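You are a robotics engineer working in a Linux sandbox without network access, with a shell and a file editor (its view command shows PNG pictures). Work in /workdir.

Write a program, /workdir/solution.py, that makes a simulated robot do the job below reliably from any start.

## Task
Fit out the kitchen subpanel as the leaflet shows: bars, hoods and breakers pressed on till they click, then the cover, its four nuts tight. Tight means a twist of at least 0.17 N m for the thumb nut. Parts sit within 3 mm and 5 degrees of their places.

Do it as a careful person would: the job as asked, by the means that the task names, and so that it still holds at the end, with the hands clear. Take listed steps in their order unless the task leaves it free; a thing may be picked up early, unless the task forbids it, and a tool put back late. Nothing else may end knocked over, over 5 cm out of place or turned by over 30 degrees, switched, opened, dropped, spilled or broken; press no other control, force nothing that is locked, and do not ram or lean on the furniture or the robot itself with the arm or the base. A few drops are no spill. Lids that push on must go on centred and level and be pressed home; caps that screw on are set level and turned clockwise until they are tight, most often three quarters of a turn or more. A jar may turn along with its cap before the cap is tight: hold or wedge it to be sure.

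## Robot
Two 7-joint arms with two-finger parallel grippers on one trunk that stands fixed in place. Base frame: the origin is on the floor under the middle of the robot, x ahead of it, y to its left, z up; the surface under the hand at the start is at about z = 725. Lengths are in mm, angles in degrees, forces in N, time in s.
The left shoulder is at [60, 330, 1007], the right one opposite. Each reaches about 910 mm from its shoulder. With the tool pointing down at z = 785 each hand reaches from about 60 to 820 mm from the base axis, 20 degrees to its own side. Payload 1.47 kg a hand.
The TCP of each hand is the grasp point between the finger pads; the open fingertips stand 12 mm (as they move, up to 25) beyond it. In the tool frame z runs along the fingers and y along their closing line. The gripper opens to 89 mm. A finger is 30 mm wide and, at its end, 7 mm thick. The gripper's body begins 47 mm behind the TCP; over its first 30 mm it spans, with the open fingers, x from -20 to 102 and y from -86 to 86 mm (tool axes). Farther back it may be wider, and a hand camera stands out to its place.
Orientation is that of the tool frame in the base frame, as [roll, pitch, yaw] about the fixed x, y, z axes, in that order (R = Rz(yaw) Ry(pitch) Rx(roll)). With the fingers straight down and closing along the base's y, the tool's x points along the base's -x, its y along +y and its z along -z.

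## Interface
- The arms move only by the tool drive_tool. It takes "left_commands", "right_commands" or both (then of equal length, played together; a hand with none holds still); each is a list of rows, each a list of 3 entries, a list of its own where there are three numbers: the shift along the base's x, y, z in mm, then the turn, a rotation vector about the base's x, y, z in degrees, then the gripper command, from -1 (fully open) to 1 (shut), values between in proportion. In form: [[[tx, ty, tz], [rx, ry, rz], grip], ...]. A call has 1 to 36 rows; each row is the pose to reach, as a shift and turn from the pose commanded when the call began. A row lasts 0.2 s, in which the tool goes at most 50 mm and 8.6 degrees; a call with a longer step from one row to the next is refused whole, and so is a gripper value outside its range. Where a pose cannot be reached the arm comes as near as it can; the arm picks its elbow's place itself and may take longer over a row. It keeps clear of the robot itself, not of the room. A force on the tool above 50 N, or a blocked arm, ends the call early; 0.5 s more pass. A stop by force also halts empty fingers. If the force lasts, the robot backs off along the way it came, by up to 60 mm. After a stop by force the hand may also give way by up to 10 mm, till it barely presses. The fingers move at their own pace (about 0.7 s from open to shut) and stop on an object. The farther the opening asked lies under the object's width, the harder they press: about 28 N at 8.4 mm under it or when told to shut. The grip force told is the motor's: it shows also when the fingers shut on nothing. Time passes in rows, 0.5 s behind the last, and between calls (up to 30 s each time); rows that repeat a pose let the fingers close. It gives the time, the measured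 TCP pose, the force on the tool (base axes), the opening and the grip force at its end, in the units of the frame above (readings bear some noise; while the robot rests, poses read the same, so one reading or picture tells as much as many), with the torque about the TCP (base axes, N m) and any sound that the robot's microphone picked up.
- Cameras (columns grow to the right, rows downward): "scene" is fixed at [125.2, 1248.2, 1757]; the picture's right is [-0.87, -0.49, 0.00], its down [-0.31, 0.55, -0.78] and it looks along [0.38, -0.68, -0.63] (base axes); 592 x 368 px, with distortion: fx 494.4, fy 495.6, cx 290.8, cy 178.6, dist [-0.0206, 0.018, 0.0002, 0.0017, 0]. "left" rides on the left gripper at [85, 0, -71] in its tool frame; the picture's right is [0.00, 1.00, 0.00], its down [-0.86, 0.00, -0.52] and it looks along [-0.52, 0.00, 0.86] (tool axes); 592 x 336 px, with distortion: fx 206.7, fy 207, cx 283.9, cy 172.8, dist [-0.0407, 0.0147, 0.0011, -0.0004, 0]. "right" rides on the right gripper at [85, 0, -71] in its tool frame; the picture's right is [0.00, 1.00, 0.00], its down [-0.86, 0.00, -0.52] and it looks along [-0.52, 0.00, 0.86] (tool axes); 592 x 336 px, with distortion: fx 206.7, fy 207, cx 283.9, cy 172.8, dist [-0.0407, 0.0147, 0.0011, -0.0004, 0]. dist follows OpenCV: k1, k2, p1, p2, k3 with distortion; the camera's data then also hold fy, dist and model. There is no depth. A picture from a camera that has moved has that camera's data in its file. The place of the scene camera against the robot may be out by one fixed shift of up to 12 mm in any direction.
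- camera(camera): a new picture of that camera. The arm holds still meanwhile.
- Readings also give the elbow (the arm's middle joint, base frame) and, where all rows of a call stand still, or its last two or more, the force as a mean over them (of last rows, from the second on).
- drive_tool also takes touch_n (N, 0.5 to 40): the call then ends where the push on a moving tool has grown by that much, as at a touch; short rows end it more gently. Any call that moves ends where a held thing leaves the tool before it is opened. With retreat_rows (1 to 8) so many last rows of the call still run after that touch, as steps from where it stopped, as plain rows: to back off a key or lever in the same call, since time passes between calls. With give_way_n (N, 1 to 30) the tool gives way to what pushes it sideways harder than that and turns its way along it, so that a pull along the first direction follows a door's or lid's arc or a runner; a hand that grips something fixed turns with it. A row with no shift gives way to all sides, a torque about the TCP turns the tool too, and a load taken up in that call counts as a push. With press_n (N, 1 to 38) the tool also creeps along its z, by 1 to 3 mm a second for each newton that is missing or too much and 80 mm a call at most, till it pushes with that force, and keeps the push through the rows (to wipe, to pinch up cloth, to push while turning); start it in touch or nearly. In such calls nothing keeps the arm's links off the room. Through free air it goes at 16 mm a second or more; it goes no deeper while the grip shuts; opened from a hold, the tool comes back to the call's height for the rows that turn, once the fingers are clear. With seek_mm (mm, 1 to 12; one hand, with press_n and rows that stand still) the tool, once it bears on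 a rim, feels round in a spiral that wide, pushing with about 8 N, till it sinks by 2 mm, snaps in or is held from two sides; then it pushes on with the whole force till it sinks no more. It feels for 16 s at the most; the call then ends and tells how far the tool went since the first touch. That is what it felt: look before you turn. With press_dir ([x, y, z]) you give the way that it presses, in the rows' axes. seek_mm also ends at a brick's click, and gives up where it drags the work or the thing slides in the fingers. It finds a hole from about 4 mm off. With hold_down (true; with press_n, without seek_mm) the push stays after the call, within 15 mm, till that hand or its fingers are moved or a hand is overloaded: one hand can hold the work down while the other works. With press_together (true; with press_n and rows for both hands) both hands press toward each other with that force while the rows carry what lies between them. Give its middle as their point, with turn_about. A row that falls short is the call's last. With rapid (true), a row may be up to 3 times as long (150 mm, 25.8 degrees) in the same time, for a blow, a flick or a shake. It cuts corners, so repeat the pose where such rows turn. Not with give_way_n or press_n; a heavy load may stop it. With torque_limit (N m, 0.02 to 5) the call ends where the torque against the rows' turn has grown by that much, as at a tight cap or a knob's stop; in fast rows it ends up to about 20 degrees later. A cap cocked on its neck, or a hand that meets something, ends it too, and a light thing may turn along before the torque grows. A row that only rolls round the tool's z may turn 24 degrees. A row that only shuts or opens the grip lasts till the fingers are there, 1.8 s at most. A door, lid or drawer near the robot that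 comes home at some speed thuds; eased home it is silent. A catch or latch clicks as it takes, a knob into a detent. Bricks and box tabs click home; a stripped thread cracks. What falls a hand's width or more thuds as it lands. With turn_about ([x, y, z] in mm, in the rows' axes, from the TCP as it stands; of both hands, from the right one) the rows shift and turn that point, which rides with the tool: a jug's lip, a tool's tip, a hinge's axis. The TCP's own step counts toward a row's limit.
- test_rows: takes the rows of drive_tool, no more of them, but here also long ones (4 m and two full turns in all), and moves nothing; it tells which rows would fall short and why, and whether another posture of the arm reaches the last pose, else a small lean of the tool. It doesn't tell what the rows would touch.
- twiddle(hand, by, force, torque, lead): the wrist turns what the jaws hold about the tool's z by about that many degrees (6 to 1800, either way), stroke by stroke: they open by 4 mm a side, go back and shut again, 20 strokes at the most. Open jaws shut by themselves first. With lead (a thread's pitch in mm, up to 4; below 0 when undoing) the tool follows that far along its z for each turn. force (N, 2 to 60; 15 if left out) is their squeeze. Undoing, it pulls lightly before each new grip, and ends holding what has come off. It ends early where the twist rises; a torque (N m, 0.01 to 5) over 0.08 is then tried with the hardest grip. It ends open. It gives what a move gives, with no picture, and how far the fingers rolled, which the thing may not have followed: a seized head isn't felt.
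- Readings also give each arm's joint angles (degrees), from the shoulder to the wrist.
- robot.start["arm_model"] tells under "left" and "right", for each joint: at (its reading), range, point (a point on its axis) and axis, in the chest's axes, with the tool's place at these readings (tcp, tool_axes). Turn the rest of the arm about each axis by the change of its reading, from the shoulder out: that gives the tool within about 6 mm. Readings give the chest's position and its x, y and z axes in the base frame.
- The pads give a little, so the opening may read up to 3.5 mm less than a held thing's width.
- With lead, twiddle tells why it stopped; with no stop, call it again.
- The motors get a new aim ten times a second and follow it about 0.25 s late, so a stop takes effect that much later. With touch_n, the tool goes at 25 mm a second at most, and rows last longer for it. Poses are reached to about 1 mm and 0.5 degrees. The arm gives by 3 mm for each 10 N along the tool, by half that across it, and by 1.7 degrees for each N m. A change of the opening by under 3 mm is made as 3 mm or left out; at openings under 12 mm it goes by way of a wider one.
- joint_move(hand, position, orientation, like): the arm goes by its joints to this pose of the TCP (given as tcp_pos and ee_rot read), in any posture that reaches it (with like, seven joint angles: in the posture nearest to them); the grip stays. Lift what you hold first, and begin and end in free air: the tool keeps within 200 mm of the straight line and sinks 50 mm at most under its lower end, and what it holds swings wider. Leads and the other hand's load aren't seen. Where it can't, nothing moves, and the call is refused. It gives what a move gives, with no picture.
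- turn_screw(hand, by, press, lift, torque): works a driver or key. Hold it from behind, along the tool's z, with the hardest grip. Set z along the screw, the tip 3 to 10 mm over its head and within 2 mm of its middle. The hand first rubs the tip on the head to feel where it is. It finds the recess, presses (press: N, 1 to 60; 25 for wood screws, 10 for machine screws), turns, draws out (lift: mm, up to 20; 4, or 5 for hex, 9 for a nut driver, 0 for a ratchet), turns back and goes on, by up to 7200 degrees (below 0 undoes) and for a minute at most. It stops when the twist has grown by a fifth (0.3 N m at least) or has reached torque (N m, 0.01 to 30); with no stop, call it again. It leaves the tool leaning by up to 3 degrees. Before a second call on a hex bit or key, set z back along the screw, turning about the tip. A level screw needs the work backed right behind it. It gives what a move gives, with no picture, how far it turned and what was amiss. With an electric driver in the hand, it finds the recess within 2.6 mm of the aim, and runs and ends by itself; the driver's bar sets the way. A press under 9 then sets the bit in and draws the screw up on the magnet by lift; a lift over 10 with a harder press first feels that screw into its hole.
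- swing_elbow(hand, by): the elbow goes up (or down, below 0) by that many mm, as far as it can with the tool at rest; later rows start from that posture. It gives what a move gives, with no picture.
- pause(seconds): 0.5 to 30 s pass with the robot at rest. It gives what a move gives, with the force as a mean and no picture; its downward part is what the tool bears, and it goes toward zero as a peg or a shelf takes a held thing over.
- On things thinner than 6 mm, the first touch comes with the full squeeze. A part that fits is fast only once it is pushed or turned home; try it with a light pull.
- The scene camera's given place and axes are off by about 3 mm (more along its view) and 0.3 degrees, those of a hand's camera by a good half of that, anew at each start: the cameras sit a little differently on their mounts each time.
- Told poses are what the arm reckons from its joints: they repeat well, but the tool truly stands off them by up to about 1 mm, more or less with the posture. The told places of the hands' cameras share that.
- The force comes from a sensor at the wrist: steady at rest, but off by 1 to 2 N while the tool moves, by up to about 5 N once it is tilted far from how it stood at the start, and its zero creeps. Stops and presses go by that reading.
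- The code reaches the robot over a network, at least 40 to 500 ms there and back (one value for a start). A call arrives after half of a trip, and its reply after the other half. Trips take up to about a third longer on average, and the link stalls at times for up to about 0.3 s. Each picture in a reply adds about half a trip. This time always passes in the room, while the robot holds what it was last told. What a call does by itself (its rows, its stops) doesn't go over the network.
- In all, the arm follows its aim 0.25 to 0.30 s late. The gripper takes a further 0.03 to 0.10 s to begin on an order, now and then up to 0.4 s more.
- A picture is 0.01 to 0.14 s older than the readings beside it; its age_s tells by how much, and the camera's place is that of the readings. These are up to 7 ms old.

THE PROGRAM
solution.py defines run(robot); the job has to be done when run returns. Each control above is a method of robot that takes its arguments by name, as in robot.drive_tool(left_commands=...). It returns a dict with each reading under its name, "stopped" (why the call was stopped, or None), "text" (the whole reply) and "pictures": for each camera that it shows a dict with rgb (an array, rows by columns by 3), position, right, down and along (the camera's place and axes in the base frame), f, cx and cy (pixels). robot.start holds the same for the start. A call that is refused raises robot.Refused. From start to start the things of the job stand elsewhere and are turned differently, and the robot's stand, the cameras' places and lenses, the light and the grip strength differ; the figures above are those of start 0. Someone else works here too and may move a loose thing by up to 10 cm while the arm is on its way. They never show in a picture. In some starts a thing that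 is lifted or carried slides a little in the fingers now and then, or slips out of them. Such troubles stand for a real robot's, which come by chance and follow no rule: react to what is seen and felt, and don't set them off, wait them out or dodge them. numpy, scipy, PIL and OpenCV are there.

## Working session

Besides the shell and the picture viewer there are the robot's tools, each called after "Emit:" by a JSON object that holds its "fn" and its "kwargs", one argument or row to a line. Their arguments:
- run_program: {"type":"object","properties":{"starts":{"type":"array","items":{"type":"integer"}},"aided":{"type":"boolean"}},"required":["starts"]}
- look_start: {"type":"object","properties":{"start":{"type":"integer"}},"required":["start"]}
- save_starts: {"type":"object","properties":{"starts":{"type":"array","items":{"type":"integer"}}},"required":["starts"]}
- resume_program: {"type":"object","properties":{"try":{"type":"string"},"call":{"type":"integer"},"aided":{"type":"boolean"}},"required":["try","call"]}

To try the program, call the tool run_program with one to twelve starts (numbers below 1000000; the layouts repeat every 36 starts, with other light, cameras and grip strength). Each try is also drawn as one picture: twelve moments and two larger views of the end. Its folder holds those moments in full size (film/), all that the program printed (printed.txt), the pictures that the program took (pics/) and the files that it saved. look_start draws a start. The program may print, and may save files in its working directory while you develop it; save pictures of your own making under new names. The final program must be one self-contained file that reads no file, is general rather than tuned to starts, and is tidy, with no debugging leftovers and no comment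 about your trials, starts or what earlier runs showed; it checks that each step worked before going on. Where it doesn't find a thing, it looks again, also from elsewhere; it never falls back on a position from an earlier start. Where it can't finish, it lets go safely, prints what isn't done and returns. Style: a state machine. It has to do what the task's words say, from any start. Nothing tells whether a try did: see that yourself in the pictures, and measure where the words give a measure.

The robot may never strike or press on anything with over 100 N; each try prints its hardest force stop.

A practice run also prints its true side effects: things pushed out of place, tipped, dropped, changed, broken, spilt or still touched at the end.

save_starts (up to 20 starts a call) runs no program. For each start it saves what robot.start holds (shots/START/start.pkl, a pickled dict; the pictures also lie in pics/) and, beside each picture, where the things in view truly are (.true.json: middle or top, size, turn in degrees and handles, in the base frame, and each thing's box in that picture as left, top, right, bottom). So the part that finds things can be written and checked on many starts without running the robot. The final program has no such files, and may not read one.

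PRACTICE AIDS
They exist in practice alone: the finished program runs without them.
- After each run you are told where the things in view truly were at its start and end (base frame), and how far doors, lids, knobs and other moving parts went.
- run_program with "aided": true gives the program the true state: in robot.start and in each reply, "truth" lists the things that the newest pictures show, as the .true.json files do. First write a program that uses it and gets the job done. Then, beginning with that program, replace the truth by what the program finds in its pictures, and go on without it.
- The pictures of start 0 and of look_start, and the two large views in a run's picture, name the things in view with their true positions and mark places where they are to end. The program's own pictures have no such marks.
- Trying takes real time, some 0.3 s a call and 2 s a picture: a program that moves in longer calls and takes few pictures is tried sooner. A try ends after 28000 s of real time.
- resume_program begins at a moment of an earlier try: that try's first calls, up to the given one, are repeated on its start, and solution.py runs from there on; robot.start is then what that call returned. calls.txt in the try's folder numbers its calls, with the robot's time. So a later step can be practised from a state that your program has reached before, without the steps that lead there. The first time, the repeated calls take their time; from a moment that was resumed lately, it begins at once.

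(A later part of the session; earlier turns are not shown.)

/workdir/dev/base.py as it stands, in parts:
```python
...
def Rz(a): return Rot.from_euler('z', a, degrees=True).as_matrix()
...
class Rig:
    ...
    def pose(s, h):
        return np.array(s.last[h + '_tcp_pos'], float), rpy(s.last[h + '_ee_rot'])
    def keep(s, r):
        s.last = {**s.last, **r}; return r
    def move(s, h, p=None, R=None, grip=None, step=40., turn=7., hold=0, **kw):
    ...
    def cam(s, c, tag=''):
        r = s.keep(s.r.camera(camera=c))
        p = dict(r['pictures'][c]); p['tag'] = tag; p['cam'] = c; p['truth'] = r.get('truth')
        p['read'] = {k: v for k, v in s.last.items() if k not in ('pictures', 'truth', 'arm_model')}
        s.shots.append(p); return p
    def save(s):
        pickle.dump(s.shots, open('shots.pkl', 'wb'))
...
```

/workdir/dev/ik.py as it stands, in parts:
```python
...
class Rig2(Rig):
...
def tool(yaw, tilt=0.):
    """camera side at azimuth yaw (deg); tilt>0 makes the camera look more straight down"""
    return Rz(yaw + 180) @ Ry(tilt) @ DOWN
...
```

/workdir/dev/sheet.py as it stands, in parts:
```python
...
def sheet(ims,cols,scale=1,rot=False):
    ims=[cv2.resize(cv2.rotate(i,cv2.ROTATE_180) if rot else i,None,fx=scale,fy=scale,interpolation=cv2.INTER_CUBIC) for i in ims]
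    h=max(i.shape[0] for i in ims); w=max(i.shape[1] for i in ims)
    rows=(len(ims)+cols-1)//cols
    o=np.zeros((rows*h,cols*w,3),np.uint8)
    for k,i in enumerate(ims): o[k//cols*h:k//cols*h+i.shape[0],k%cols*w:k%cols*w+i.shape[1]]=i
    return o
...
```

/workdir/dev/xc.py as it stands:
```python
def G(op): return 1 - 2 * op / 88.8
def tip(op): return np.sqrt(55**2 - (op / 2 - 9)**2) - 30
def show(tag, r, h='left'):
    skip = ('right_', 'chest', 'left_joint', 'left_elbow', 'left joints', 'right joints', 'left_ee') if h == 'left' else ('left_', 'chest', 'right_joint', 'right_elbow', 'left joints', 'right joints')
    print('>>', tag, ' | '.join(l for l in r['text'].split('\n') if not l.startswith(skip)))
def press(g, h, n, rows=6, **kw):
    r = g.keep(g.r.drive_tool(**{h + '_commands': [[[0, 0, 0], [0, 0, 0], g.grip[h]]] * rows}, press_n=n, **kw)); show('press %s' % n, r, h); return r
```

Emit:
{"fn": "resume_program", "kwargs": {
  "try": "007_start32",
  "call": 28
}}

```text
start 32: the program ran to its end; ended at 133 s after 45 calls; force stops 0; side effects: none; picture: runs/008_start32/film.png
truly, at the start (base frame, mm): subpanel enclosure middle [655.0, 310.0, 764.0], turned -90.0 degrees; panel cover middle [616.0, 672.0, 739.0], turned -151.0 degrees; neutral bar middle [460.0, 233.0, 734.0], turned 1.0 degrees; ground bar middle [479.0, 459.0, 734.0], turned -3.0 degrees; lug hood middle [493.0, 414.0, 734.0], turned -98.0 degrees; lug hood middle [422.0, 183.0, 734.0], turned -29.0 degrees; double breaker middle [706.0, -144.0, 750.0], turned 163.0 degrees; ground fault breaker middle [484.0, -150.0, 737.0], turned 167.0 degrees; single breaker middle [777.0, 41.0, 737.0], turned -125.0 degrees; single breaker middle [459.0, 82.0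, 758.0], turned 178.0 degrees; ground fault breaker middle [667.0, 72.0, 737.0], turned -87.0 degrees; single breaker middle [549.0, -3.0, 737.0], turned -107.0 degrees; single breaker middle [441.0, -27.0, 737.0], turned -29.0 degrees; thumb nut middle [503.0, 327.0, 733.0], turned 30.0 degrees; thumb nut middle [416.0, 407.0, 733.0], turned -75.0 degrees; thumb nut middle [450.0, 322.0, 733.0], turned -40.0 degrees
truly, at the end (base frame, mm): subpanel enclosure middle [657.0, 349.0, 764.0], turned -86.0 degrees; panel cover middle [616.0, 672.0, 739.0], turned -151.0 degrees; neutral bar middle [460.0, 233.0, 734.0], turned 1.0 degrees; ground bar middle [479.0, 459.0, 734.0], turned -3.0 degrees; lug hood middle [639.0, 464.0, 771.0], turned -86.0 degrees; lug hood middle [422.0, 183.0, 734.0], turned -29.0 degrees; double breaker middle [706.0, -144.0, 750.0], turned 163.0 degrees; ground fault breaker middle [484.0, -150.0, 737.0], turned 167.0 degrees; single breaker middle [777.0, 41.0, 737.0], turned -125.0 degrees; single breaker middle [626.0, 285.0, 774.0], turned -86.0 degrees; ground fault breaker middle [667.0, 72.0, 737.0], turned -87.0 degrees; single breaker middle [549.0, -3.0, 737.0], turned -107.0 degrees; single breaker middle [441.0, -27.0, 737.0], turned -29.0 degrees; thumb nut middle [503.0, 327.0, 733.0], turned 30.0 degrees; thumb nut middle [416.0, 407.0, 733.0], turned -75.0 degrees; thumb nut middle [560.0, 486.0, 800.0], turned 79.0 degrees
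>> back t: 111.6 | left_tcp_pos: [566.6, 452.5, 816.9] | left_contact_force: [0.0, -0.9, 0.8] | left_ft_torque: [-0.06, 0.04, -0.01] | left_opening: 24.4 | left_finger_force: 27.8
>> turn t: 115.1 | left_tcp_pos: [566.6, 451.9, 816.0] | left_contact_force: [-0.3, -1.0, 3.0] | left_ft_torque: [-0.06, 0.01, 0.01] | left_opening: 24.4 | left_finger_force: 27.5
[-50.9, 27.2, 40.0, 115.0, -24.3, 46.0, -137.1]
>> back t: 119.7 | left_tcp_pos: [566.8, 452.4, 815.0] | left_contact_force: [1.3, -0.1, -0.4] | left_ft_torque: [-0.08, -0.01, 0.01] | left_opening: 23.2 | left_finger_force: 27.9
move left [566.8 452.4 815. ] err [-0.1 -0.1  0. ] 0.5 None F [0.0, 0.6, -0.5] open 40.0 [] q [-5.5, 21.4, -8.4, 116.2, 4.2, 42.2, 123.6]
move left [566.7 452.6 860. ] err [-0.9  0.8  0.2] 0.5 None F [-0.2, 0.6, -0.6] open 40.0 [] q [-5.2, 17.0, -9.1, 114.1, 3.6, 49.2, 123.7]
1798522981.15209
jmove left [758.1 369.2 880. ] err [ 0.3 -0.2  0.1] 0.2 None asked [-4. 56.  1. 47. -1. 77. 87.] got [-3.7, 55.9, 1.2, 47.0, -1.0, 77.0, 87.0] 124.1
move left [758.1 369.2 795. ] err [-1.1 -0.  -0.4] 0.4 None F [-0.1, 0.5, -0.6] open 25.3 [] q [-3.6, 59.6, 0.7, 54.4, -0.6, 66.4, 87.3]
move left [757.  369.2 794.6] err [ 1.3 -0.1  0.3] 0.3 None F [2.1, 0.7, -0.4] open 3.2 [] q [-3.6, 59.7, 0.7, 54.2, -0.6, 66.3, 87.1]
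>> grip t: 126.8 | left_tcp_pos: [758.3, 369.1, 794.9] | left_contact_force: [2.1, 0.7, -0.4] | left_mean force: [1.37, 0.56, -0.49] | left_ft_torque: [-0.04, -0.05, -0.19] | left_opening: 3.2 | left_finger_force: 25.8
>> row [ 0 20  0] t: 128.0 | left_tcp_pos: [756.6, 381.2, 793.9] | left_contact_force: [-0.7, -7.3, -0.7] | left_mean force: [-0.04, -9.26, 0.27] | left_ft_torque: [-0.32, -0.02, 0.48] | left_opening: 3.2 | left_finger_force: 25.8
>> row [ 0 20  0] t: 129.3 | left_tcp_pos: [756.9, 401.5, 792.6] | left_contact_force: [-1.5, -7.5, -0.5] | left_mean force: [-1.45, -10.56, 0.03] | left_ft_torque: [-0.33, -0.13, 0.75] | left_opening: 3.7 | left_finger_force: 25.9
>> row [ 0 20  0] t: 130.5 | left_tcp_pos: [757.0, 422.1, 791.5] | left_contact_force: [-1.1, -6.9, -0.7] | left_mean force: [-1.02, -10.16, -0.42] | left_ft_torque: [-0.34, -0.16, 0.75] | left_opening: 3.9 | left_finger_force: 26.1
move left [757.  422.1 791.5] err [0. 0. 0.] 0.1 None F [0.1, 0.3, -0.6] open 24.8 [] q [-8.0, 61.8, 0.4, 50.8, 0.6, 67.8, 83.3]
move left [757.  422.1 861.5] err [0.3 7.1 3.4] 1.4 None F [-0.3, 0.3, -0.7] open 24.8 [] q [-8.0, 58.9, -0.3, 44.1, 0.1, 77.2, 82.1]
1798522993.375011
```

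```bash
cd /workdir; grep -v '^move\|^jmove' runs/008_start32/printed.txt | cut -c1-420
```

```text
dict_keys(['stopped', 'text', 't', 'left_tcp_pos', 'left_ee_rot', 'left_contact_force', 'left_ft_torque', 'left_opening', 'left_finger_force', 'left_joint angles', 'left_elbow', 'right_tcp_pos', 'right_ee_rot', 'right_contact_force', 'right_ft_torque', 'right_opening', 'right_finger_force', 'right_joint angles', 'right_elbow', "left joints allow a turn about the tool's z of", 'chest position', 'chest axes', 'stopped 
>> press 38 t: 46.7 | left_tcp_pos: [620.7, 246.9, 811.4] | left_contact_force: [-0.1, 1.2, 35.9] | left_mean force: [-4.91, 1.09, 28.78] | left_ft_torque: [0.08, 0.4, 0.2] | left_opening: 43.9 | left_finger_force: 28.0
>> row [0 0 0] t: 47.7 | left_tcp_pos: [620.7, 246.9, 811.4] | left_contact_force: [-1.7, -0.8, 36.4] | left_mean force: [-1.36, 1.14, 36.37] | left_ft_torque: [0.21, -0.06, -0.14] | left_opening: 43.9 | left_finger_force: 27.8
>> row [ 0.  0. -3.] t: 48.8 | left_tcp_pos: [620.8, 246.7, 811.4] | left_contact_force: [-3.6, 3.0, 41.1] | left_ft_torque: [-0.18, 0.11, 0.03] | left_opening: 43.9 | left_finger_force: 27.7
>> row [-0.5  0.4  3.2] t: 49.8 | left_tcp_pos: [620.8, 246.9, 811.4] | left_contact_force: [-1.4, -0.4, 36.0] | left_ft_torque: [-0.1, 0.09, -0.02] | left_opening: 43.9 | left_finger_force: 27.9
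>> row [-0.2 -0.1  0.2] t: 50.9 | left_tcp_pos: [620.8, 246.9, 811.4] | left_contact_force: [-1.1, -1.7, 35.3] | left_ft_torque: [0.27, -0.27, 0.15] | left_opening: 43.9 | left_finger_force: 28.0
>> row [-0.2 -0.3 -0.9] t: 51.9 | left_tcp_pos: [620.7, 246.8, 811.4] | left_contact_force: [-0.7, 1.6, 36.3] | left_ft_torque: [-0.29, -0.31, -0.11] | left_opening: 43.9 | left_finger_force: 27.2
>> row [-0.1  0.2 -1.5] t: 53.0 | left_tcp_pos: [620.7, 246.8, 811.4] | left_contact_force: [-0.9, 2.0, 38.4] | left_ft_torque: [-0.26, 0.01, -0.11] | left_opening: 43.9 | left_finger_force: 27.7
>> row [-0.1  0.3 -1.7] t: 54.0 | left_tcp_pos: [620.7, 247.0, 811.4] | left_contact_force: [-2.7, -1.8, 42.3] | left_ft_torque: [0.17, 0.23, -0.11] | left_opening: 43.9 | left_finger_force: 27.7
>> up t: 55.5 | left_tcp_pos: [617.8, 247.1, 809.7] | left_contact_force: [2.9, -1.6, 20.1] | left_ft_torque: [-0.03, -0.33, 0.03] | left_opening: 54.1 | left_finger_force: 0.0
>> grip t: 62.2 | left_tcp_pos: [449.3, 320.8, 755.4] | left_contact_force: [-0.2, 0.1, -0.1] | left_mean force: [-0.25, 0.05, -0.15] | left_ft_torque: [0.0, -0.04, -0.02] | left_opening: 24.4 | left_finger_force: 27.8
>> lift t: 63.6 | left_tcp_pos: [449.0, 320.5, 860.0] | left_contact_force: [-0.1, 0.2, -0.5] | left_ft_torque: [-0.01, -0.01, -0.02] | left_opening: 24.4 | left_finger_force: 28.0
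>> touch t: 69.0 | left_tcp_pos: [566.6, 452.4, 827.1] | left_contact_force: [0.3, 0.4, 0.1] | left_ft_torque: [-0.03, 0.04, -0.02] | left_opening: 24.4 | left_finger_force: 28.0 | stopped in row 9 (left hand): the force on the tool changed by as much as was asked; the commanded pose now lies on the row's line, as far along as the tool got
>> press 4 t: 70.9 | left_tcp_pos: [566.6, 452.4, 827.1] | left_contact_force: [-1.8, -0.1, 4.4] | left_mean force: [-1.39, 0.06, 3.7] | left_ft_torque: [-0.03, 0.08, -0.02] | left_opening: 24.4 | left_finger_force: 27.8
>> turn t: 74.3 | left_tcp_pos: [566.5, 452.0, 826.1] | left_contact_force: [0.2, 0.2, 2.5] | left_ft_torque: [-0.03, 0.04, 0.0] | left_opening: 24.4 | left_finger_force: 27.7
[-75.2, 50.3, 73.6, 111.6, -55.4, 64.1, -117.9]
>> back t: 79.0 | left_tcp_pos: [566.6, 452.6, 825.1] | left_contact_force: [0.0, 0.1, -0.1] | left_ft_torque: [-0.02, -0.02, 0.01] | left_opening: 23.2 | left_finger_force: 27.8
>> turn t: 82.4 | left_tcp_pos: [566.7, 452.0, 824.0] | left_contact_force: [-0.6, -1.5, 2.4] | left_ft_torque: [0.03, 0.03, -0.01] | left_opening: 23.2 | left_finger_force: 28.0
[-71.7, 42.9, 66.7, 112.5, -47.7, 58.0, -122.2]
>> back t: 87.2 | left_tcp_pos: [566.6, 452.1, 822.9] | left_contact_force: [1.0, -0.9, -0.1] | left_ft_torque: [-0.04, -0.01, 0.0] | left_opening: 24.4 | left_finger_force: 28.2
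>> turn t: 90.7 | left_tcp_pos: [567.6, 452.7, 821.7] | left_contact_force: [2.5, -0.3, 1.3] | left_ft_torque: [-0.06, -0.16, 0.0] | left_opening: 23.2 | left_finger_force: 28.4
[-66.0, 36.3, 58.6, 113.2, -39.6, 52.9, -127.2]
>> back t: 95.3 | left_tcp_pos: [566.7, 452.4, 821.1] | left_contact_force: [-0.2, -1.1, 0.8] | left_ft_torque: [-0.06, 0.03, 0.01] | left_opening: 24.4 | left_finger_force: 27.7
>> turn t: 98.8 | left_tcp_pos: [566.6, 452.0, 820.2] | left_contact_force: [-0.2, -1.4, 2.5] | left_ft_torque: [-0.08, 0.03, 0.0] | left_opening: 24.4 | left_finger_force: 28.0
[-60.9, 32.1, 52.0, 114.0, -33.4, 50.0, -131.0]
>> back t: 103.5 | left_tcp_pos: [567.0, 452.2, 818.6] | left_contact_force: [0.6, -1.3, 0.0] | left_ft_torque: [-0.07, 0.03, 0.0] | left_opening: 24.8 | left_finger_force: 27.6
>> turn t: 107.0 | left_tcp_pos: [567.0, 452.1, 817.8] | left_contact_force: [0.0, -0.6, 2.5] | left_ft_torque: [-0.04, 0.06, 0.01] | left_opening: 24.8 | left_finger_force: 28.2
[-55.3, 29.0, 45.1, 114.6, -28.0, 47.5, -134.4]
>> back t: 111.6 | left_tcp_pos: [566.6, 452.5, 816.9] | left_contact_force: [0.0, -0.9, 0.8] | left_ft_torque: [-0.06, 0.04, -0.01] | left_opening: 24.4 | left_finger_force: 27.8
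>> turn t: 115.1 | left_tcp_pos: [566.6, 451.9, 816.0] | left_contact_force: [-0.3, -1.0, 3.0] | left_ft_torque: [-0.06, 0.01, 0.01] | left_opening: 24.4 | left_finger_force: 27.5
[-50.9, 27.2, 40.0, 115.0, -24.3, 46.0, -137.1]
>> back t: 119.7 | left_tcp_pos: [566.8, 452.4, 815.0] | left_contact_force: [1.3, -0.1, -0.4] | left_ft_torque: [-0.08, -0.01, 0.01] | left_opening: 23.2 | left_finger_force: 27.9
1798522981.15209
>> grip t: 126.8 | left_tcp_pos: [758.3, 369.1, 794.9] | left_contact_force: [2.1, 0.7, -0.4] | left_mean force: [1.37, 0.56, -0.49] | left_ft_torque: [-0.04, -0.05, -0.19] | left_opening: 3.2 | left_finger_force: 25.8
>> row [ 0 20  0] t: 128.0 | left_tcp_pos: [756.6, 381.2, 793.9] | left_contact_force: [-0.7, -7.3, -0.7] | left_mean force: [-0.04, -9.26, 0.27] | left_ft_torque: [-0.32, -0.02, 0.48] | left_opening: 3.2 | left_finger_force: 25.8
>> row [ 0 20  0] t: 129.3 | left_tcp_pos: [756.9, 401.5, 792.6] | left_contact_force: [-1.5, -7.5, -0.5] | left_mean force: [-1.45, -10.56, 0.03] | left_ft_torque: [-0.33, -0.13, 0.75] | left_opening: 3.7 | left_finger_force: 25.9
>> row [ 0 20  0] t: 130.5 | left_tcp_pos: [757.0, 422.1, 791.5] | left_contact_force: [-1.1, -6.9, -0.7] | left_mean force: [-1.02, -10.16, -0.42] | left_ft_torque: [-0.34, -0.16, 0.75] | left_opening: 3.9 | left_finger_force: 26.1
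1798522993.375011
```

View /workdir/runs/008_start32/film.png

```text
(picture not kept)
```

```bash
cd /workdir; cat dev/sheet.py; cat dev/geo.py; cat dev/fitdims.py; python3 dev/sheet.py v/all_scene.png 6 0.42 0 $(for i in $(seq 0 35); do echo shots/$i/pics/000_scene.png; done); grep -i heard runs/007_start32/printed.txt | cut -c1-300
```

```text
import sys,cv2,numpy as np,pickle
def sheet(ims,cols,scale=1,rot=False):
    ims=[cv2.resize(cv2.rotate(i,cv2.ROTATE_180) if rot else i,None,fx=scale,fy=scale,interpolation=cv2.INTER_CUBIC) for i in ims]
    h=max(i.shape[0] for i in ims); w=max(i.shape[1] for i in ims)
    rows=(len(ims)+cols-1)//cols
    o=np.zeros((rows*h,cols*w,3),np.uint8)
    for k,i in enumerate(ims): o[k//cols*h:k//cols*h+i.shape[0],k%cols*w:k%cols*w+i.shape[1]]=i
    return o
if __name__=='__main__':
    out,cols,scale,rot=sys.argv[1],int(sys.argv[2]),float(sys.argv[3]),int(sys.argv[4])
    ims=[]
    for f in sys.argv[5:]:
        ims.append(cv2.imread(f))
    cv2.imwrite(out,sheet(ims,cols,scale,rot))
import numpy as np, cv2, pickle
from scipy.spatial.transform import Rotation as Rot
np.set_printoptions(precision=2,suppress=True,linewidth=160)
class Cam:
    def __init__(s,p):
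        s.p=np.array(p['position'],float)
        s.R=Rot.from_matrix(np.array([p['right'],p['down'],p['along']],float).T).as_matrix()
        s.K=np.array([[p['f'],0,p['cx']],[0,p['fy'],p['cy']],[0,0,1.]]); s.d=np.array(p['dist'],float); s.rgb=p['rgb']
    def proj(s,X):
        c=(np.asarray(X,float)-s.p)@s.R; x=c[...,0]/c[...,2]; y=c[...,1]/c[...,2]; r2=x*x+y*y
        k1,k2,p1,p2,k3=s.d; f=1+k1*r2+k2*r2*r2
        return np.stack([s.K[0,0]*(x*f+2*p1*x*y+p2*(r2+2*x*x))+s.K[0,2], s.K[1,1]*(y*f+p1*(r2+2*y*y)+2*p2*x*y)+s.K[1,2]],-1)
    def ray(s,uv):
        n=cv2.undistortPoints(np.array(uv,float).reshape(-1,1,2),s.K,s.d).reshape(-1,2)
        d=np.c_[n,np.ones(len(n))]@s.R.T
        return d/np.linalg.norm(d,axis=1)[:,None]
    def onz(s,uv,z):
        d=s.ray(uv); return s.p+d*((z-s.p[2])/d[:,2])[:,None]
def tri(obs):
    A=np.zeros((3,3));b=np.zeros(3)
    for c,uv in obs:
        d=c.ray(uv)[0]; M=np.eye(3)-np.outer(d,d); A+=M; b+=M@c.p
    X=np.linalg.solve(A,b)
    return X,[round(float(np.linalg.norm(c.proj(X)-uv)),1) for c,uv in obs]
def ortho(c,T,z,xr,yr,res):
    xs=np.arange(xr[0],xr[1],res); ys=np.arange(yr[1],yr[0],-res)
    X,Y=np.meshgrid(xs,ys); P=np.stack([X,Y,np.full_like(X,z)],-1)@T[:3,:3].T+T[:3,3]
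    uv=c.proj(P).astype(np.float32)
    return cv2.remap(c.rgb,uv[...,0],uv[...,1],cv2.INTER_CUBIC)
def TT(p,yaw):
    T=np.eye(4); T[:3,:3]=Rot.from_euler('z',yaw,degrees=True).as_matrix(); T[:3,3]=p; return T
import sys; sys.path.insert(0,'/workdir/dev')
from geo import *
import copy, itertools
from scipy.optimize import least_squares
# solids: ('b',x0,x1,y0,y1,z0,z1,flag) or ('c',x,y,r,z0,z1,flag); flag: 'all','top','none'
def bounds(s):
    if s[0]=='b': return np.array(s[1:7:2],float),np.array(s[2:7:2],float)
    return np.array([s[1]-s[3],s[2]-s[3],s[4]],float),np.array([s[1]+s[3],s[2]+s[3],s[5]],float)
def inside(S,P):
    o=np.zeros(len(P),bool)
    for s in S:
        lo,hi=bounds(s); i=((P>lo)&(P<hi)).all(1)
        if s[0]=='c': i&=np.hypot(P[:,0]-s[1],P[:,1]-s[2])<s[3]
        o|=i
    return o
def samples(S,step):
    I=[];U=[];D=[]
    for k,s in enumerate(S):
        if s[-1]=='none': continue
        lo,hi=bounds(s); L=hi-lo
        if s[0]=='b':
            for ax in range(3):
                a,b=[j for j in range(3) if j!=ax]; n=int(L[ax]/step)
                if n<1: continue
                for ua,ub in itertools.product((0,1),(0,1)):
                    u=np.zeros((n,3)); u[:,ax]=(np.arange(n)+1)/(n+1); u[:,a]=ua; u[:,b]=ub
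                    if s[-1]=='top' and (ax==2 or u[0,2]==0): continue
                    if s[-1]=='up' and (ax!=2 and u[0,2]==0): continue
                    P=lo+u*L; occ=0
                    for da,db in itertools.product((-.3,.3),(-.3,.3)):
                        e=np.zeros(3); e[a]=da; e[b]=db; occ=occ+inside(S,P+e)
                    ok=(occ==1)|(occ==3)|(s[-1]=='top')&(occ<4)&(L[2]<1)
                    U.append(u[ok]); I+= [k]*ok.sum(); D.append(np.tile(np.eye(3)[ax],(ok.sum(),1)))
        else:
            n=max(10,int(2*np.pi*s[3]/step)); t=np.arange(n)*2*np.pi/n
            for z in ((1,) if s[-1] in('top','up') else (0,1)):
                U.append(np.c_[.5+.5*np.cos(t),.5+.5*np.sin(t),np.full(n,z)]); I+=[k]*n; D.append(np.c_[-np.sin(t),np.cos(t),0*t])
    return np.array(I),np.concatenate(U),np.concatenate(D)
def points(S,I,U):
    B=np.array([bounds(s) for s in S]); return B[I,0]+U*(B[I,1]-B[I,0])
def hidden(S,eye,P):
    d=eye-P; o=np.zeros(len(P),bool); L=np.linalg.norm(d,axis=1)
    for s in S:
        lo,hi=bounds(s)
        if s[0]=='c': m=np.array([.2,.2,0])*s[3]; lo=lo+m; hi=hi-m
        if (hi-lo).min()<.5: continue
        t0=(lo+.15-P)/d; t1=(hi-.15-P)/d
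        a=np.minimum(t0,t1).max(1); b=np.maximum(t0,t1).min(1)
        o|=(b>a)&(b>0)&(a<1)
    return o
def fingers(op):
    tip=np.sqrt(55**2-(op/2-9)**2)-30; S=[]
    for sg in (1,-1):
        for (xa,ya,yb,za,zb) in [(17,-1.5,12,tip-42,tip+2),(19,-3,26,tip-75,tip-36)]:
            y=sorted([sg*(op/2+ya),sg*(op/2+yb)]); S.append(('b',-xa,xa,y[0],y[1],za,zb,'none'))
    S.append(('b',-30,30,-90,90,-120,-42,'none'))
    return S
def toolT(p):
    r=p['read']; h=p['cam']; T=np.eye(4); T[:3,:3]=Rot.from_euler('xyz',r[h+'_ee_rot'],degrees=True).as_matrix(); T[:3,3]=r[h+'_tcp_pos']; return T,r[h+'_opening']
def app(T,P): return P@T[:3,:3].T+T[:3,3]
def inv(T): return np.linalg.inv(T)
def measure(img,uv,n,rad):
    o=np.arange(-rad-1,rad+1.01,.5); t=np.c_[-n[:,1],n[:,0]]
    pr=0
    for a in (-1,0,1):
        q=(uv[:,None]+o[None,:,None]*n[:,None]+a*t[:,None]).astype(np.float32)
        pr=pr+cv2.remap(img,q[...,0],q[...,1],cv2.INTER_CUBIC,borderMode=cv2.BORDER_REPLICATE)/3
    g=np.linalg.norm(pr[:,2:]-pr[:,:-2],axis=2); o=o[1:-1]
    pk=(g[:,1:-1]>=g[:,:-2])&(g[:,1:-1]>g[:,2:])
    sc=np.where(pk,np.sqrt(g[:,1:-1])*np.exp(-.5*(o[1:-1]/(rad*.6))**2),0); j=sc.argmax(1)+1; i=np.arange(len(j))
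    a,b,c=g[i,j-1],g[i,j],g[i,j+1]
    return o[j]+.25*(a-c)/np.minimum(a-2*b+c,-1e-6),np.where(sc.max(1)>0,b,0)
def corr(c,x,dp=0):
    d=copy.copy(c); d.p=c.p+c.R@x[:3]+dp; d.R=c.R@Rot.from_rotvec(x[3:6],degrees=True).as_matrix(); return d
def dT(T,x):
    o=T.copy(); o[:3,:3]=Rot.from_rotvec(x[3:],degrees=True).as_matrix()@T[:3,:3]; o[:3,3]+=x[:3]; return o
def run(objs,dims,free,shots,he,rads=(4,3,2,2,1.5),step=2.5,he_free=True,view_sd=.4,out=None):
    """objs: list of (model fn, T, prior sd (6), view indices)"""
    C=[Cam(p) for p in shots]; img=[cv2.GaussianBlur(c.rgb.astype(np.float32),(0,0),.6) for c in C]
    nd=len(free); no=len(objs); V=sorted({v for o in objs for v in o[3]})
    x=np.r_[[dims[k] for k in free],he,np.zeros(6*no+3*len(V))]; x0=x.copy()
    sd=np.r_[np.full(nd,3.),[2,2,2,.3,.3,.3] if he_free else [.01]*6,np.concatenate([o[2] for o in objs]),np.full(3*len(V),view_sd)]
    def state(x):
        d={**dims,**dict(zip(free,x[:nd]))}
        Ts=[dT(o[1],x[nd+6+6*k:nd+12+6*k]) for k,o in enumerate(objs)]
        cs={v:corr(C[v],x[nd:nd+6],x[nd+6+6*no+3*j:][:3]) for j,v in enumerate(V)}
        return d,Ts,cs
    for rad in rads:
        d,Ts,cs=state(x); M=[]; sm=[]
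        for k,o in enumerate(objs):
            S=o[0](d); I,U,D=samples(S,step); sm.append((I,U)); P=points(S,I,U); W=app(Ts[k],P); Dw=D@Ts[k][:3,:3].T
            for v in o[3]:
                c=cs[v]; Tt,op=toolT(shots[v])
                ok=~hidden(S,app(inv(Ts[k]),c.p),P)&~hidden(fingers(op),app(inv(Tt),c.p),app(inv(Tt),W))
                z=(W-c.p)@c.R; ok&=(z[:,2]>.45*np.linalg.norm(z,axis=1))&(W[:,2]>727)
                uv=c.proj(W); ok&=(uv>4).all(1)&(uv<[587,331]).all(1)
                t=c.proj(W+Dw*.5)-uv; ln=np.linalg.norm(t,axis=1); ok&=ln>.15
                idx=np.where(ok)[0]
                if not len(idx): continue
                n=np.c_[t[idx,1],-t[idx,0]]/ln[idx,None]
                off,g=measure(img[v],uv[idx],n,rad); w=np.clip((g-4)/20,0,1); u=w>0
                M.append((k,v,idx[u],(uv[idx]+n*off[:,None])[u],n[u],np.sqrt(w[u]),uv[idx]))
        def res(x):
            d,Ts,cs=state(x); W=[app(Ts[k],points(o[0](d),*sm[k])) for k,o in enumerate(objs)]
            return np.concatenate([((cs[v].proj(W[k][idx])-q)*n).sum(1)*w for k,v,idx,q,n,w,_ in M])
        for it in range(3):
            r=res(x); J=np.stack([(res(x+e*1e-2)-r)/1e-2 for e in np.eye(len(x))],1)
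            w=1/(1+(r/(rad*.25))**2)/(1.5**2)
            H=J.T@(J*w[:,None])+np.diag(1/sd**2); x=x-np.linalg.solve(H,J.T@(w*r)+(x-x0)/sd**2)
        r=res(x)
    err=np.sqrt(np.diag(np.linalg.inv(H)))
    print('n',len(r),'mad',np.median(np.abs(r)).round(3),'he',x[nd:nd+6])
    print(', '.join(f'{k}={x[j]:.2f}'+('?' if err[j]>.3 else '') for j,k in enumerate(free)))
    for k in range(no): print(' obj',k,x[nd+6+6*k:nd+12+6*k])
    print(' view sd',x[nd+6+6*no:].reshape(-1,3).std(0))
    d,Ts,cs=state(x); ov={}
    for k,v,idx,q,n,w,uv in M:
        im=ov.setdefault(v,cv2.resize((255*(C[v].rgb[...,::-1]/255.)**.7).astype(np.uint8),None,fx=3,fy=3,interpolation=cv2.INTER_CUBIC))
        for p in uv: cv2.circle(im,tuple(np.round((p*3+1)*16).astype(int)),12,(0,255,0),-1,cv2.LINE_AA,4)
    return d,Ts,x[nd:nd+6],ov
>> press 32 t: 23.2 | left_tcp_pos: [644.9, 424.5, 791.4] | left_contact_force: [-15.2, -2.5, 31.7] | left_mean force: [-14.09, -2.26, 30.9] | left_ft_torque: [-0.18, 0.46, -0.04] | left_opening: 22.8 | left_finger_force: 28.0 | heard: snap
```

View /workdir/v/all_scene.png

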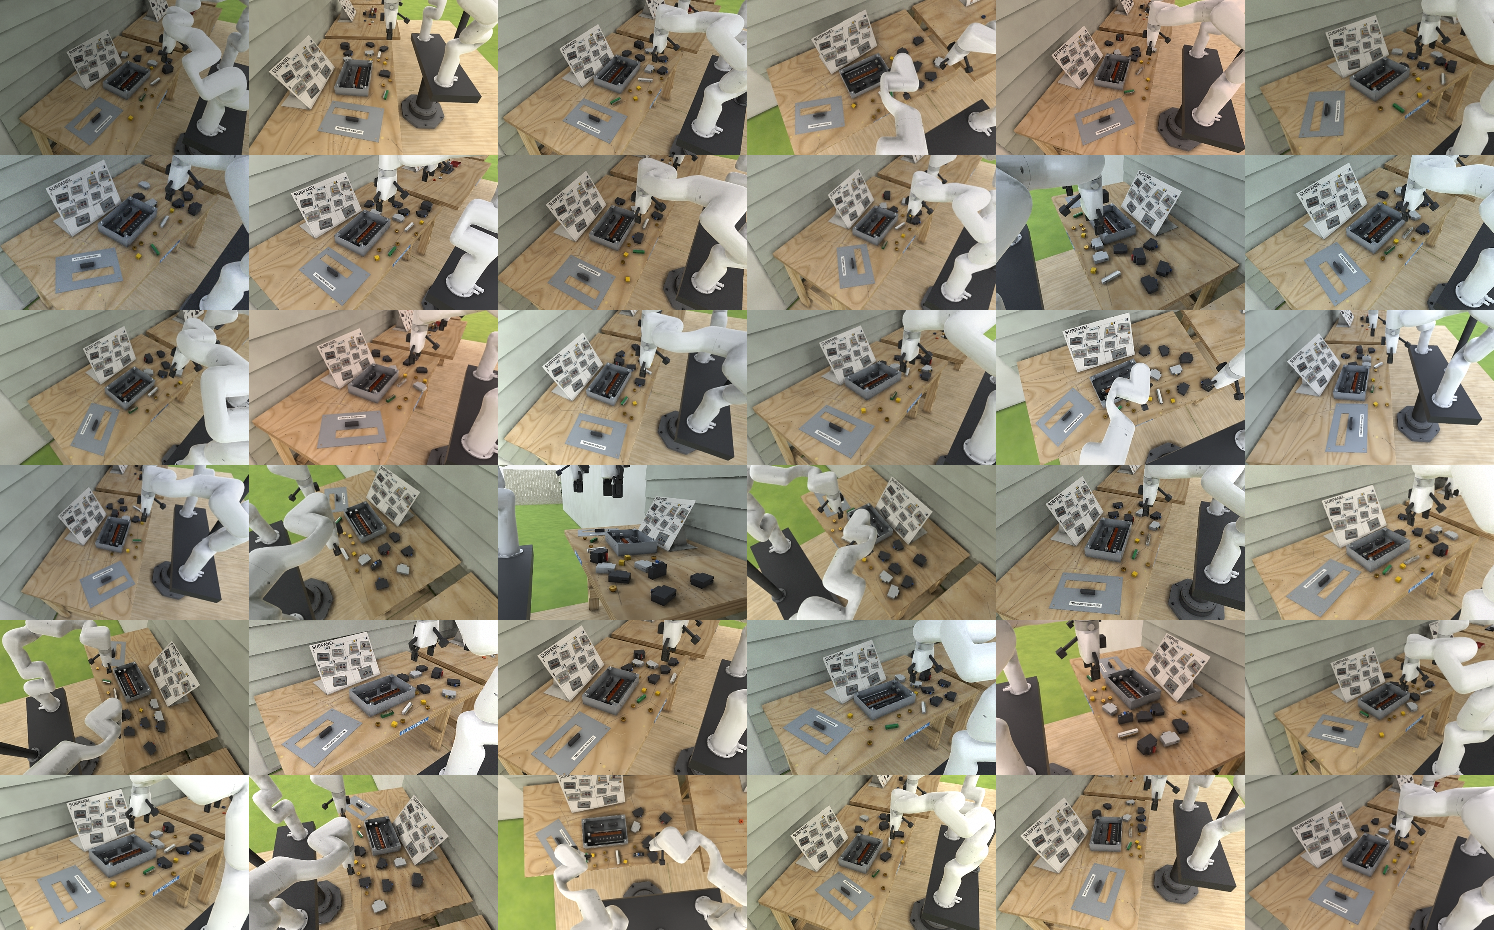

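```bash
cd /workdir; cat > dev/x3.py <<'EOF'
def run(robot):
    g = Rig2(robot); h = 'left'; g.grip[h] = 1.
    E = lambda x, y, z: np.array([654.5, 309.4, 725]) + Rz(-90.1) @ [x, y, z]
    def row(d, n=2, **kw):
        r = g.keep(robot.drive_tool(left_commands=[[list(map(float, d)), [0, 0, 0], g.grip[h]]] * n, **kw)); show('row %s' % np.round(d, 1), r); return r
    p = E(87.3, -35, 0); g.move(h, [p[0], p[1], 725 + 38 + 47 + tip(44)], tool(89.9), hold=2)
    show('touch', g.move(h, [p[0], p[1], 725 + 10 + 47 + tip(44)], tool(89.9), step=3, touch_n=4))
    for n in (10, 20, 28, 34, 38):
        r = press(g, h, n, give_way_n=2, rows=6)
        if 'heard' in r['text']: break
    F = r['left_contact_force']
    row([0, 0, F[2] * .3], 3)
    g.grip[h] = G(56); row([0, 0, 0]); g.move(h, g.pose(h)[0] + [0, 0, 60]); g.cam(h, 'after')
    # push the enclosure away sideways/back by the near wall: test how a long move is reported
    p = E(0, -103.6, 0); g.move(h, [p[0], p[1], 880], tool(89.9), grip=G(16)); g.move(h, [p[0], p[1], 725 + 45 + 25], tool(89.9), hold=1)
    g.cam(h, 'wall')
    show('grip', g.move(h, grip=1))
    for k in range(3):
        r = g.keep(robot.drive_tool(left_commands=[[[-5. * (i + 1), 0, 0], [0, 0, 0], 1] for i in range(5)])); show('pull', r)
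    g.move(h, grip=G(16)); g.move(h, g.pose(h)[0] + [0, 0, 70])
    g.save(); print('.' * 1500)
EOF
cat dev/arm32.py dev/base.py dev/ik.py dev/xc.py dev/x3.py > solution.py; python3 - <<'EOF'
import pickle,sys
sys.path.insert(0,'/workdir/dev')
from sheet import sheet
import cv2
S=pickle.load(open('/workdir/runs/006_start32/shots.pkl','rb'))
print(len(S),[(s['cam'],s['tag']) for s in S])
cv2.imwrite('/workdir/v/parts.png',sheet([s['rgb'][...,::-1] for s in S[:12]],3,0.9))
EOF
```

```text
30 [('left', 'single'), ('left', 'single'), ('left', 'single'), ('left', 'single'), ('left', 'single'), ('left', 'single'), ('left', 'ground fault'), ('left', 'ground fault'), ('left', 'ground fault'), ('left', 'ground fault'), ('left', 'ground fault'), ('left', 'single'), ('left', 'single'), ('left', 'single'), ('left', 'single'), ('left', 'single'), ('left', 'neutral'), ('left', 'neutral'), ('left', 'neutral'), ('left', 'neutral'), ('left', 'ground bar'), ('left', 'ground bar'), ('left', 'ground bar'), ('left', 'ground bar'), ('left', 'thumb'), ('left', 'thumb'), ('left', 'cover'), ('left', 'cover'), ('left', 'cover'), ('left', 'cover')]
```

Emit:
{"fn": "resume_program", "kwargs": {
  "try": "007_start32",
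  "call": 27
}}

```text
start 32: the program ran to its end; ended at 66 s after 17 calls; force stops 0; side effects: none; picture: runs/009_start32/film.png
truly, at the start (base frame, mm): subpanel enclosure middle [655.0, 310.0, 764.0], turned -90.0 degrees; panel cover middle [616.0, 672.0, 739.0], turned -151.0 degrees; neutral bar middle [460.0, 233.0, 734.0], turned 1.0 degrees; ground bar middle [479.0, 459.0, 734.0], turned -3.0 degrees; lug hood middle [493.0, 414.0, 734.0], turned -98.0 degrees; lug hood middle [422.0, 183.0, 734.0], turned -29.0 degrees; double breaker middle [706.0, -144.0, 750.0], turned 163.0 degrees; ground fault breaker middle [484.0, -150.0, 737.0], turned 167.0 degrees; single breaker middle [777.0, 41.0, 737.0], turned -125.0 degrees; single breaker middle [459.0, 82.0, 758.0], turned 178.0 degrees; ground fault breaker middle [667.0, 72.0, 737.0], turned -87.0 degrees; single breaker middle [549.0, -3.0, 737.0], turned -107.0 degrees; single breaker middle [441.0, -27.0, 737.0], turned -29.0 degrees; thumb nut middle [503.0, 327.0, 733.0], turned 30.0 degrees; thumb nut middle [416.0, 407.0, 733.0], turned -75.0 degrees; thumb nut middle [450.0, 322.0, 733.0], turned -40.0 degrees
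truly, at the end (base frame, mm): subpanel enclosure middle [584.0, 311.0, 764.0], turned -90.0 degrees; panel cover middle [616.0, 672.0, 739.0], turned -151.0 degrees; neutral bar middle [429.0, 234.0, 734.0], turned 0.0 degrees; lug hood middle [572.0, 427.0, 771.0], turned -90.0 degrees; lug hood middle [422.0, 183.0, 734.0], turned -29.0 degrees; double breaker middle [706.0, -144.0, 750.0], turned 163.0 degrees; ground fault breaker middle [484.0, -150.0, 737.0], turned 167.0 degrees; single breaker middle [777.0, 41.0, 737.0], turned -125.0 degrees; single breaker middle [550.0, 223.0, 775.0], turned -90.0 degrees; ground fault breaker middle [667.0, 72.0, 737.0], turned -87.0 degrees; single breaker middle [549.0, -3.0, 737.0], turned -107.0 degrees; single breaker middle [441.0, -27.0, 737.0], turned -29.0 degrees; thumb nut middle [467.0, 327.0, 733.0], turned 23.0 degrees; thumb nut middle [416.0, 407.0, 733.0], turned -75.0 degrees; thumb nut middle [443.0, 321.0, 733.0], turned -38.0 degrees; thumb nut middle [523.0, 101.0, 733.0], turned -120.0 degrees
 [551.7, 309.9, 795.0] | left_contact_force: [2.2, 0.0, -0.2] | left_mean force: [1.21, 0.08, -0.25] | left_ft_torque: [0.02, -0.08, -0.14] | left_opening: 2.8 | left_finger_force: 25.5
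>> pull t: 58.9 | left_tcp_pos: [530.9, 310.6, 795.6] | left_contact_force: [8.0, -0.3, -0.2] | left_ft_torque: [-0.15, -0.1, -0.14] | left_opening: 2.8 | left_finger_force: 25.8
>> pull t: 60.5 | left_tcp_pos: [505.1, 310.5, 796.0] | left_contact_force: [8.6, 0.0, -0.2] | left_ft_torque: [-0.23, -0.11, -0.05] | left_opening: 2.8 | left_finger_force: 25.7
>> pull t: 62.2 | left_tcp_pos: [480.7, 310.6, 796.7] | left_contact_force: [8.3, -0.7, 0.2] | left_ft_torque: [0.26, -0.09, 0.08] | left_opening: 2.8 | left_finger_force: 25.9
move left [480.7 310.6 796.7] err [ 0.   0.  -0.1] 0.1 None F [-0.2, 0.1, -0.4] open 16.1 [] q [-27.2, 9.3, 29.3, 139.3, -8.6, 32.2, 99.2]
move left [480.7 310.6 866.6] err [-4.5  0.4 -2.9] 0.5 None F [-0.1, 0.1, -0.1] open 16.1 [] q [-27.9, -1.6, 30.5, 137.0, 1.1, 44.3, 92.1]
............................................................................................................................................................................................................................................................................................................................................................................................................................................................................................................................................................................................................................................................................................................................................................................................................................................................................................................................................................................................................................................................................................................................................................................................................................................................................................................................................................................................................................................................................................................................................................
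```

View /workdir/v/parts.png

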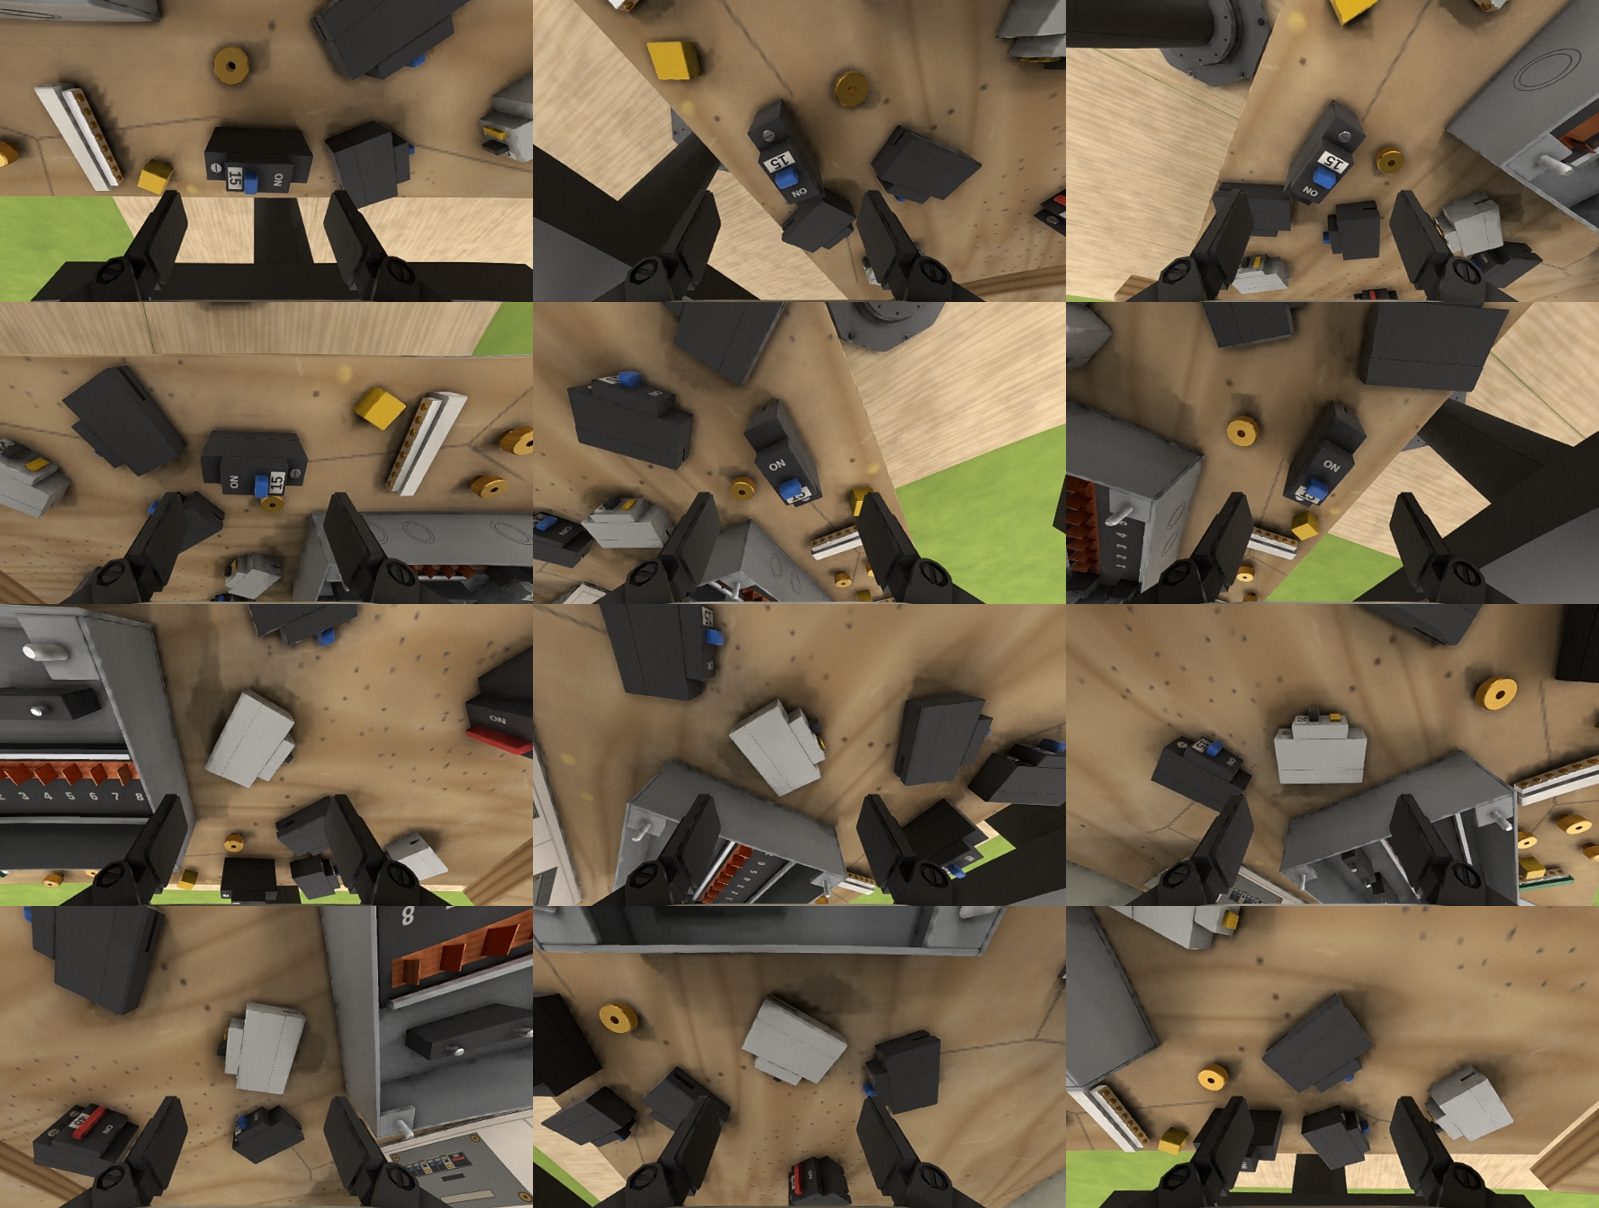

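```bash
cd /workdir; grep -v '^move\|^jmove\|^\.\.\.' runs/009_start32/printed.txt | cut -c1-420; python3 dev/sheet.py v/t.png 2 1.4 0 runs/009_start32/pics/*left.png; ls runs/009_start32/pics
```

```text
>> touch t: 45.2 | left_tcp_pos: [619.8, 221.9, 813.5] | left_contact_force: [0.2, -0.2, -1.3] | left_ft_torque: [-0.03, -0.11, -0.01] | left_opening: 43.9 | left_finger_force: 27.4 | stopped in row 9 (left hand): the force on the tool changed by as much as was asked; the commanded pose now lies on the row's line, as far along as the tool got
>> press 10 t: 47.0 | left_tcp_pos: [620.7, 221.9, 813.0] | left_contact_force: [-1.3, -0.3, 8.1] | left_mean force: [-1.75, 0.08, 7.2] | left_ft_torque: [-0.05, 0.04, -0.02] | left_opening: 43.9 | left_finger_force: 28.2
>> press 20 t: 48.9 | left_tcp_pos: [620.5, 221.6, 812.1] | left_contact_force: [-0.7, -0.1, 17.6] | left_mean force: [-3.24, 0.38, 16.28] | left_ft_torque: [0.01, 0.27, 0.0] | left_opening: 43.9 | left_finger_force: 27.3 | heard: snap
>> row [0.  0.  5.3] t: 50.1 | left_tcp_pos: [620.5, 221.6, 812.1] | left_contact_force: [4.1, -1.4, 8.8] | left_mean force: [4.04, -1.43, 8.79] | left_ft_torque: [0.02, 0.13, -0.02] | left_opening: 43.9 | left_finger_force: 28.4
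>> row [0 0 0] t: 52.2 | left_tcp_pos: [620.5, 221.6, 812.1] | left_contact_force: [-0.1, 0.3, -0.2] | left_mean force: [-0.02, 0.12, -0.06] | left_ft_torque: [-0.03, -0.02, -0.03] | left_opening: 56.4 | left_finger_force: 0.1
>> grip t: 57.2 | left_tcp_pos: [551.7, 309.9, 795.0] | left_contact_force: [2.2, 0.0, -0.2] | left_mean force: [1.21, 0.08, -0.25] | left_ft_torque: [0.02, -0.08, -0.14] | left_opening: 2.8 | left_finger_force: 25.5
>> pull t: 58.9 | left_tcp_pos: [530.9, 310.6, 795.6] | left_contact_force: [8.0, -0.3, -0.2] | left_ft_torque: [-0.15, -0.1, -0.14] | left_opening: 2.8 | left_finger_force: 25.8
>> pull t: 60.5 | left_tcp_pos: [505.1, 310.5, 796.0] | left_contact_force: [8.6, 0.0, -0.2] | left_ft_torque: [-0.23, -0.11, -0.05] | left_opening: 2.8 | left_finger_force: 25.7
>> pull t: 62.2 | left_tcp_pos: [480.7, 310.6, 796.7] | left_contact_force: [8.3, -0.7, 0.2] | left_ft_torque: [0.26, -0.09, 0.08] | left_opening: 2.8 | left_finger_force: 25.9
035_left.json
035_left.png
045_left.json
045_left.png
048_left.json
048_left.png
```

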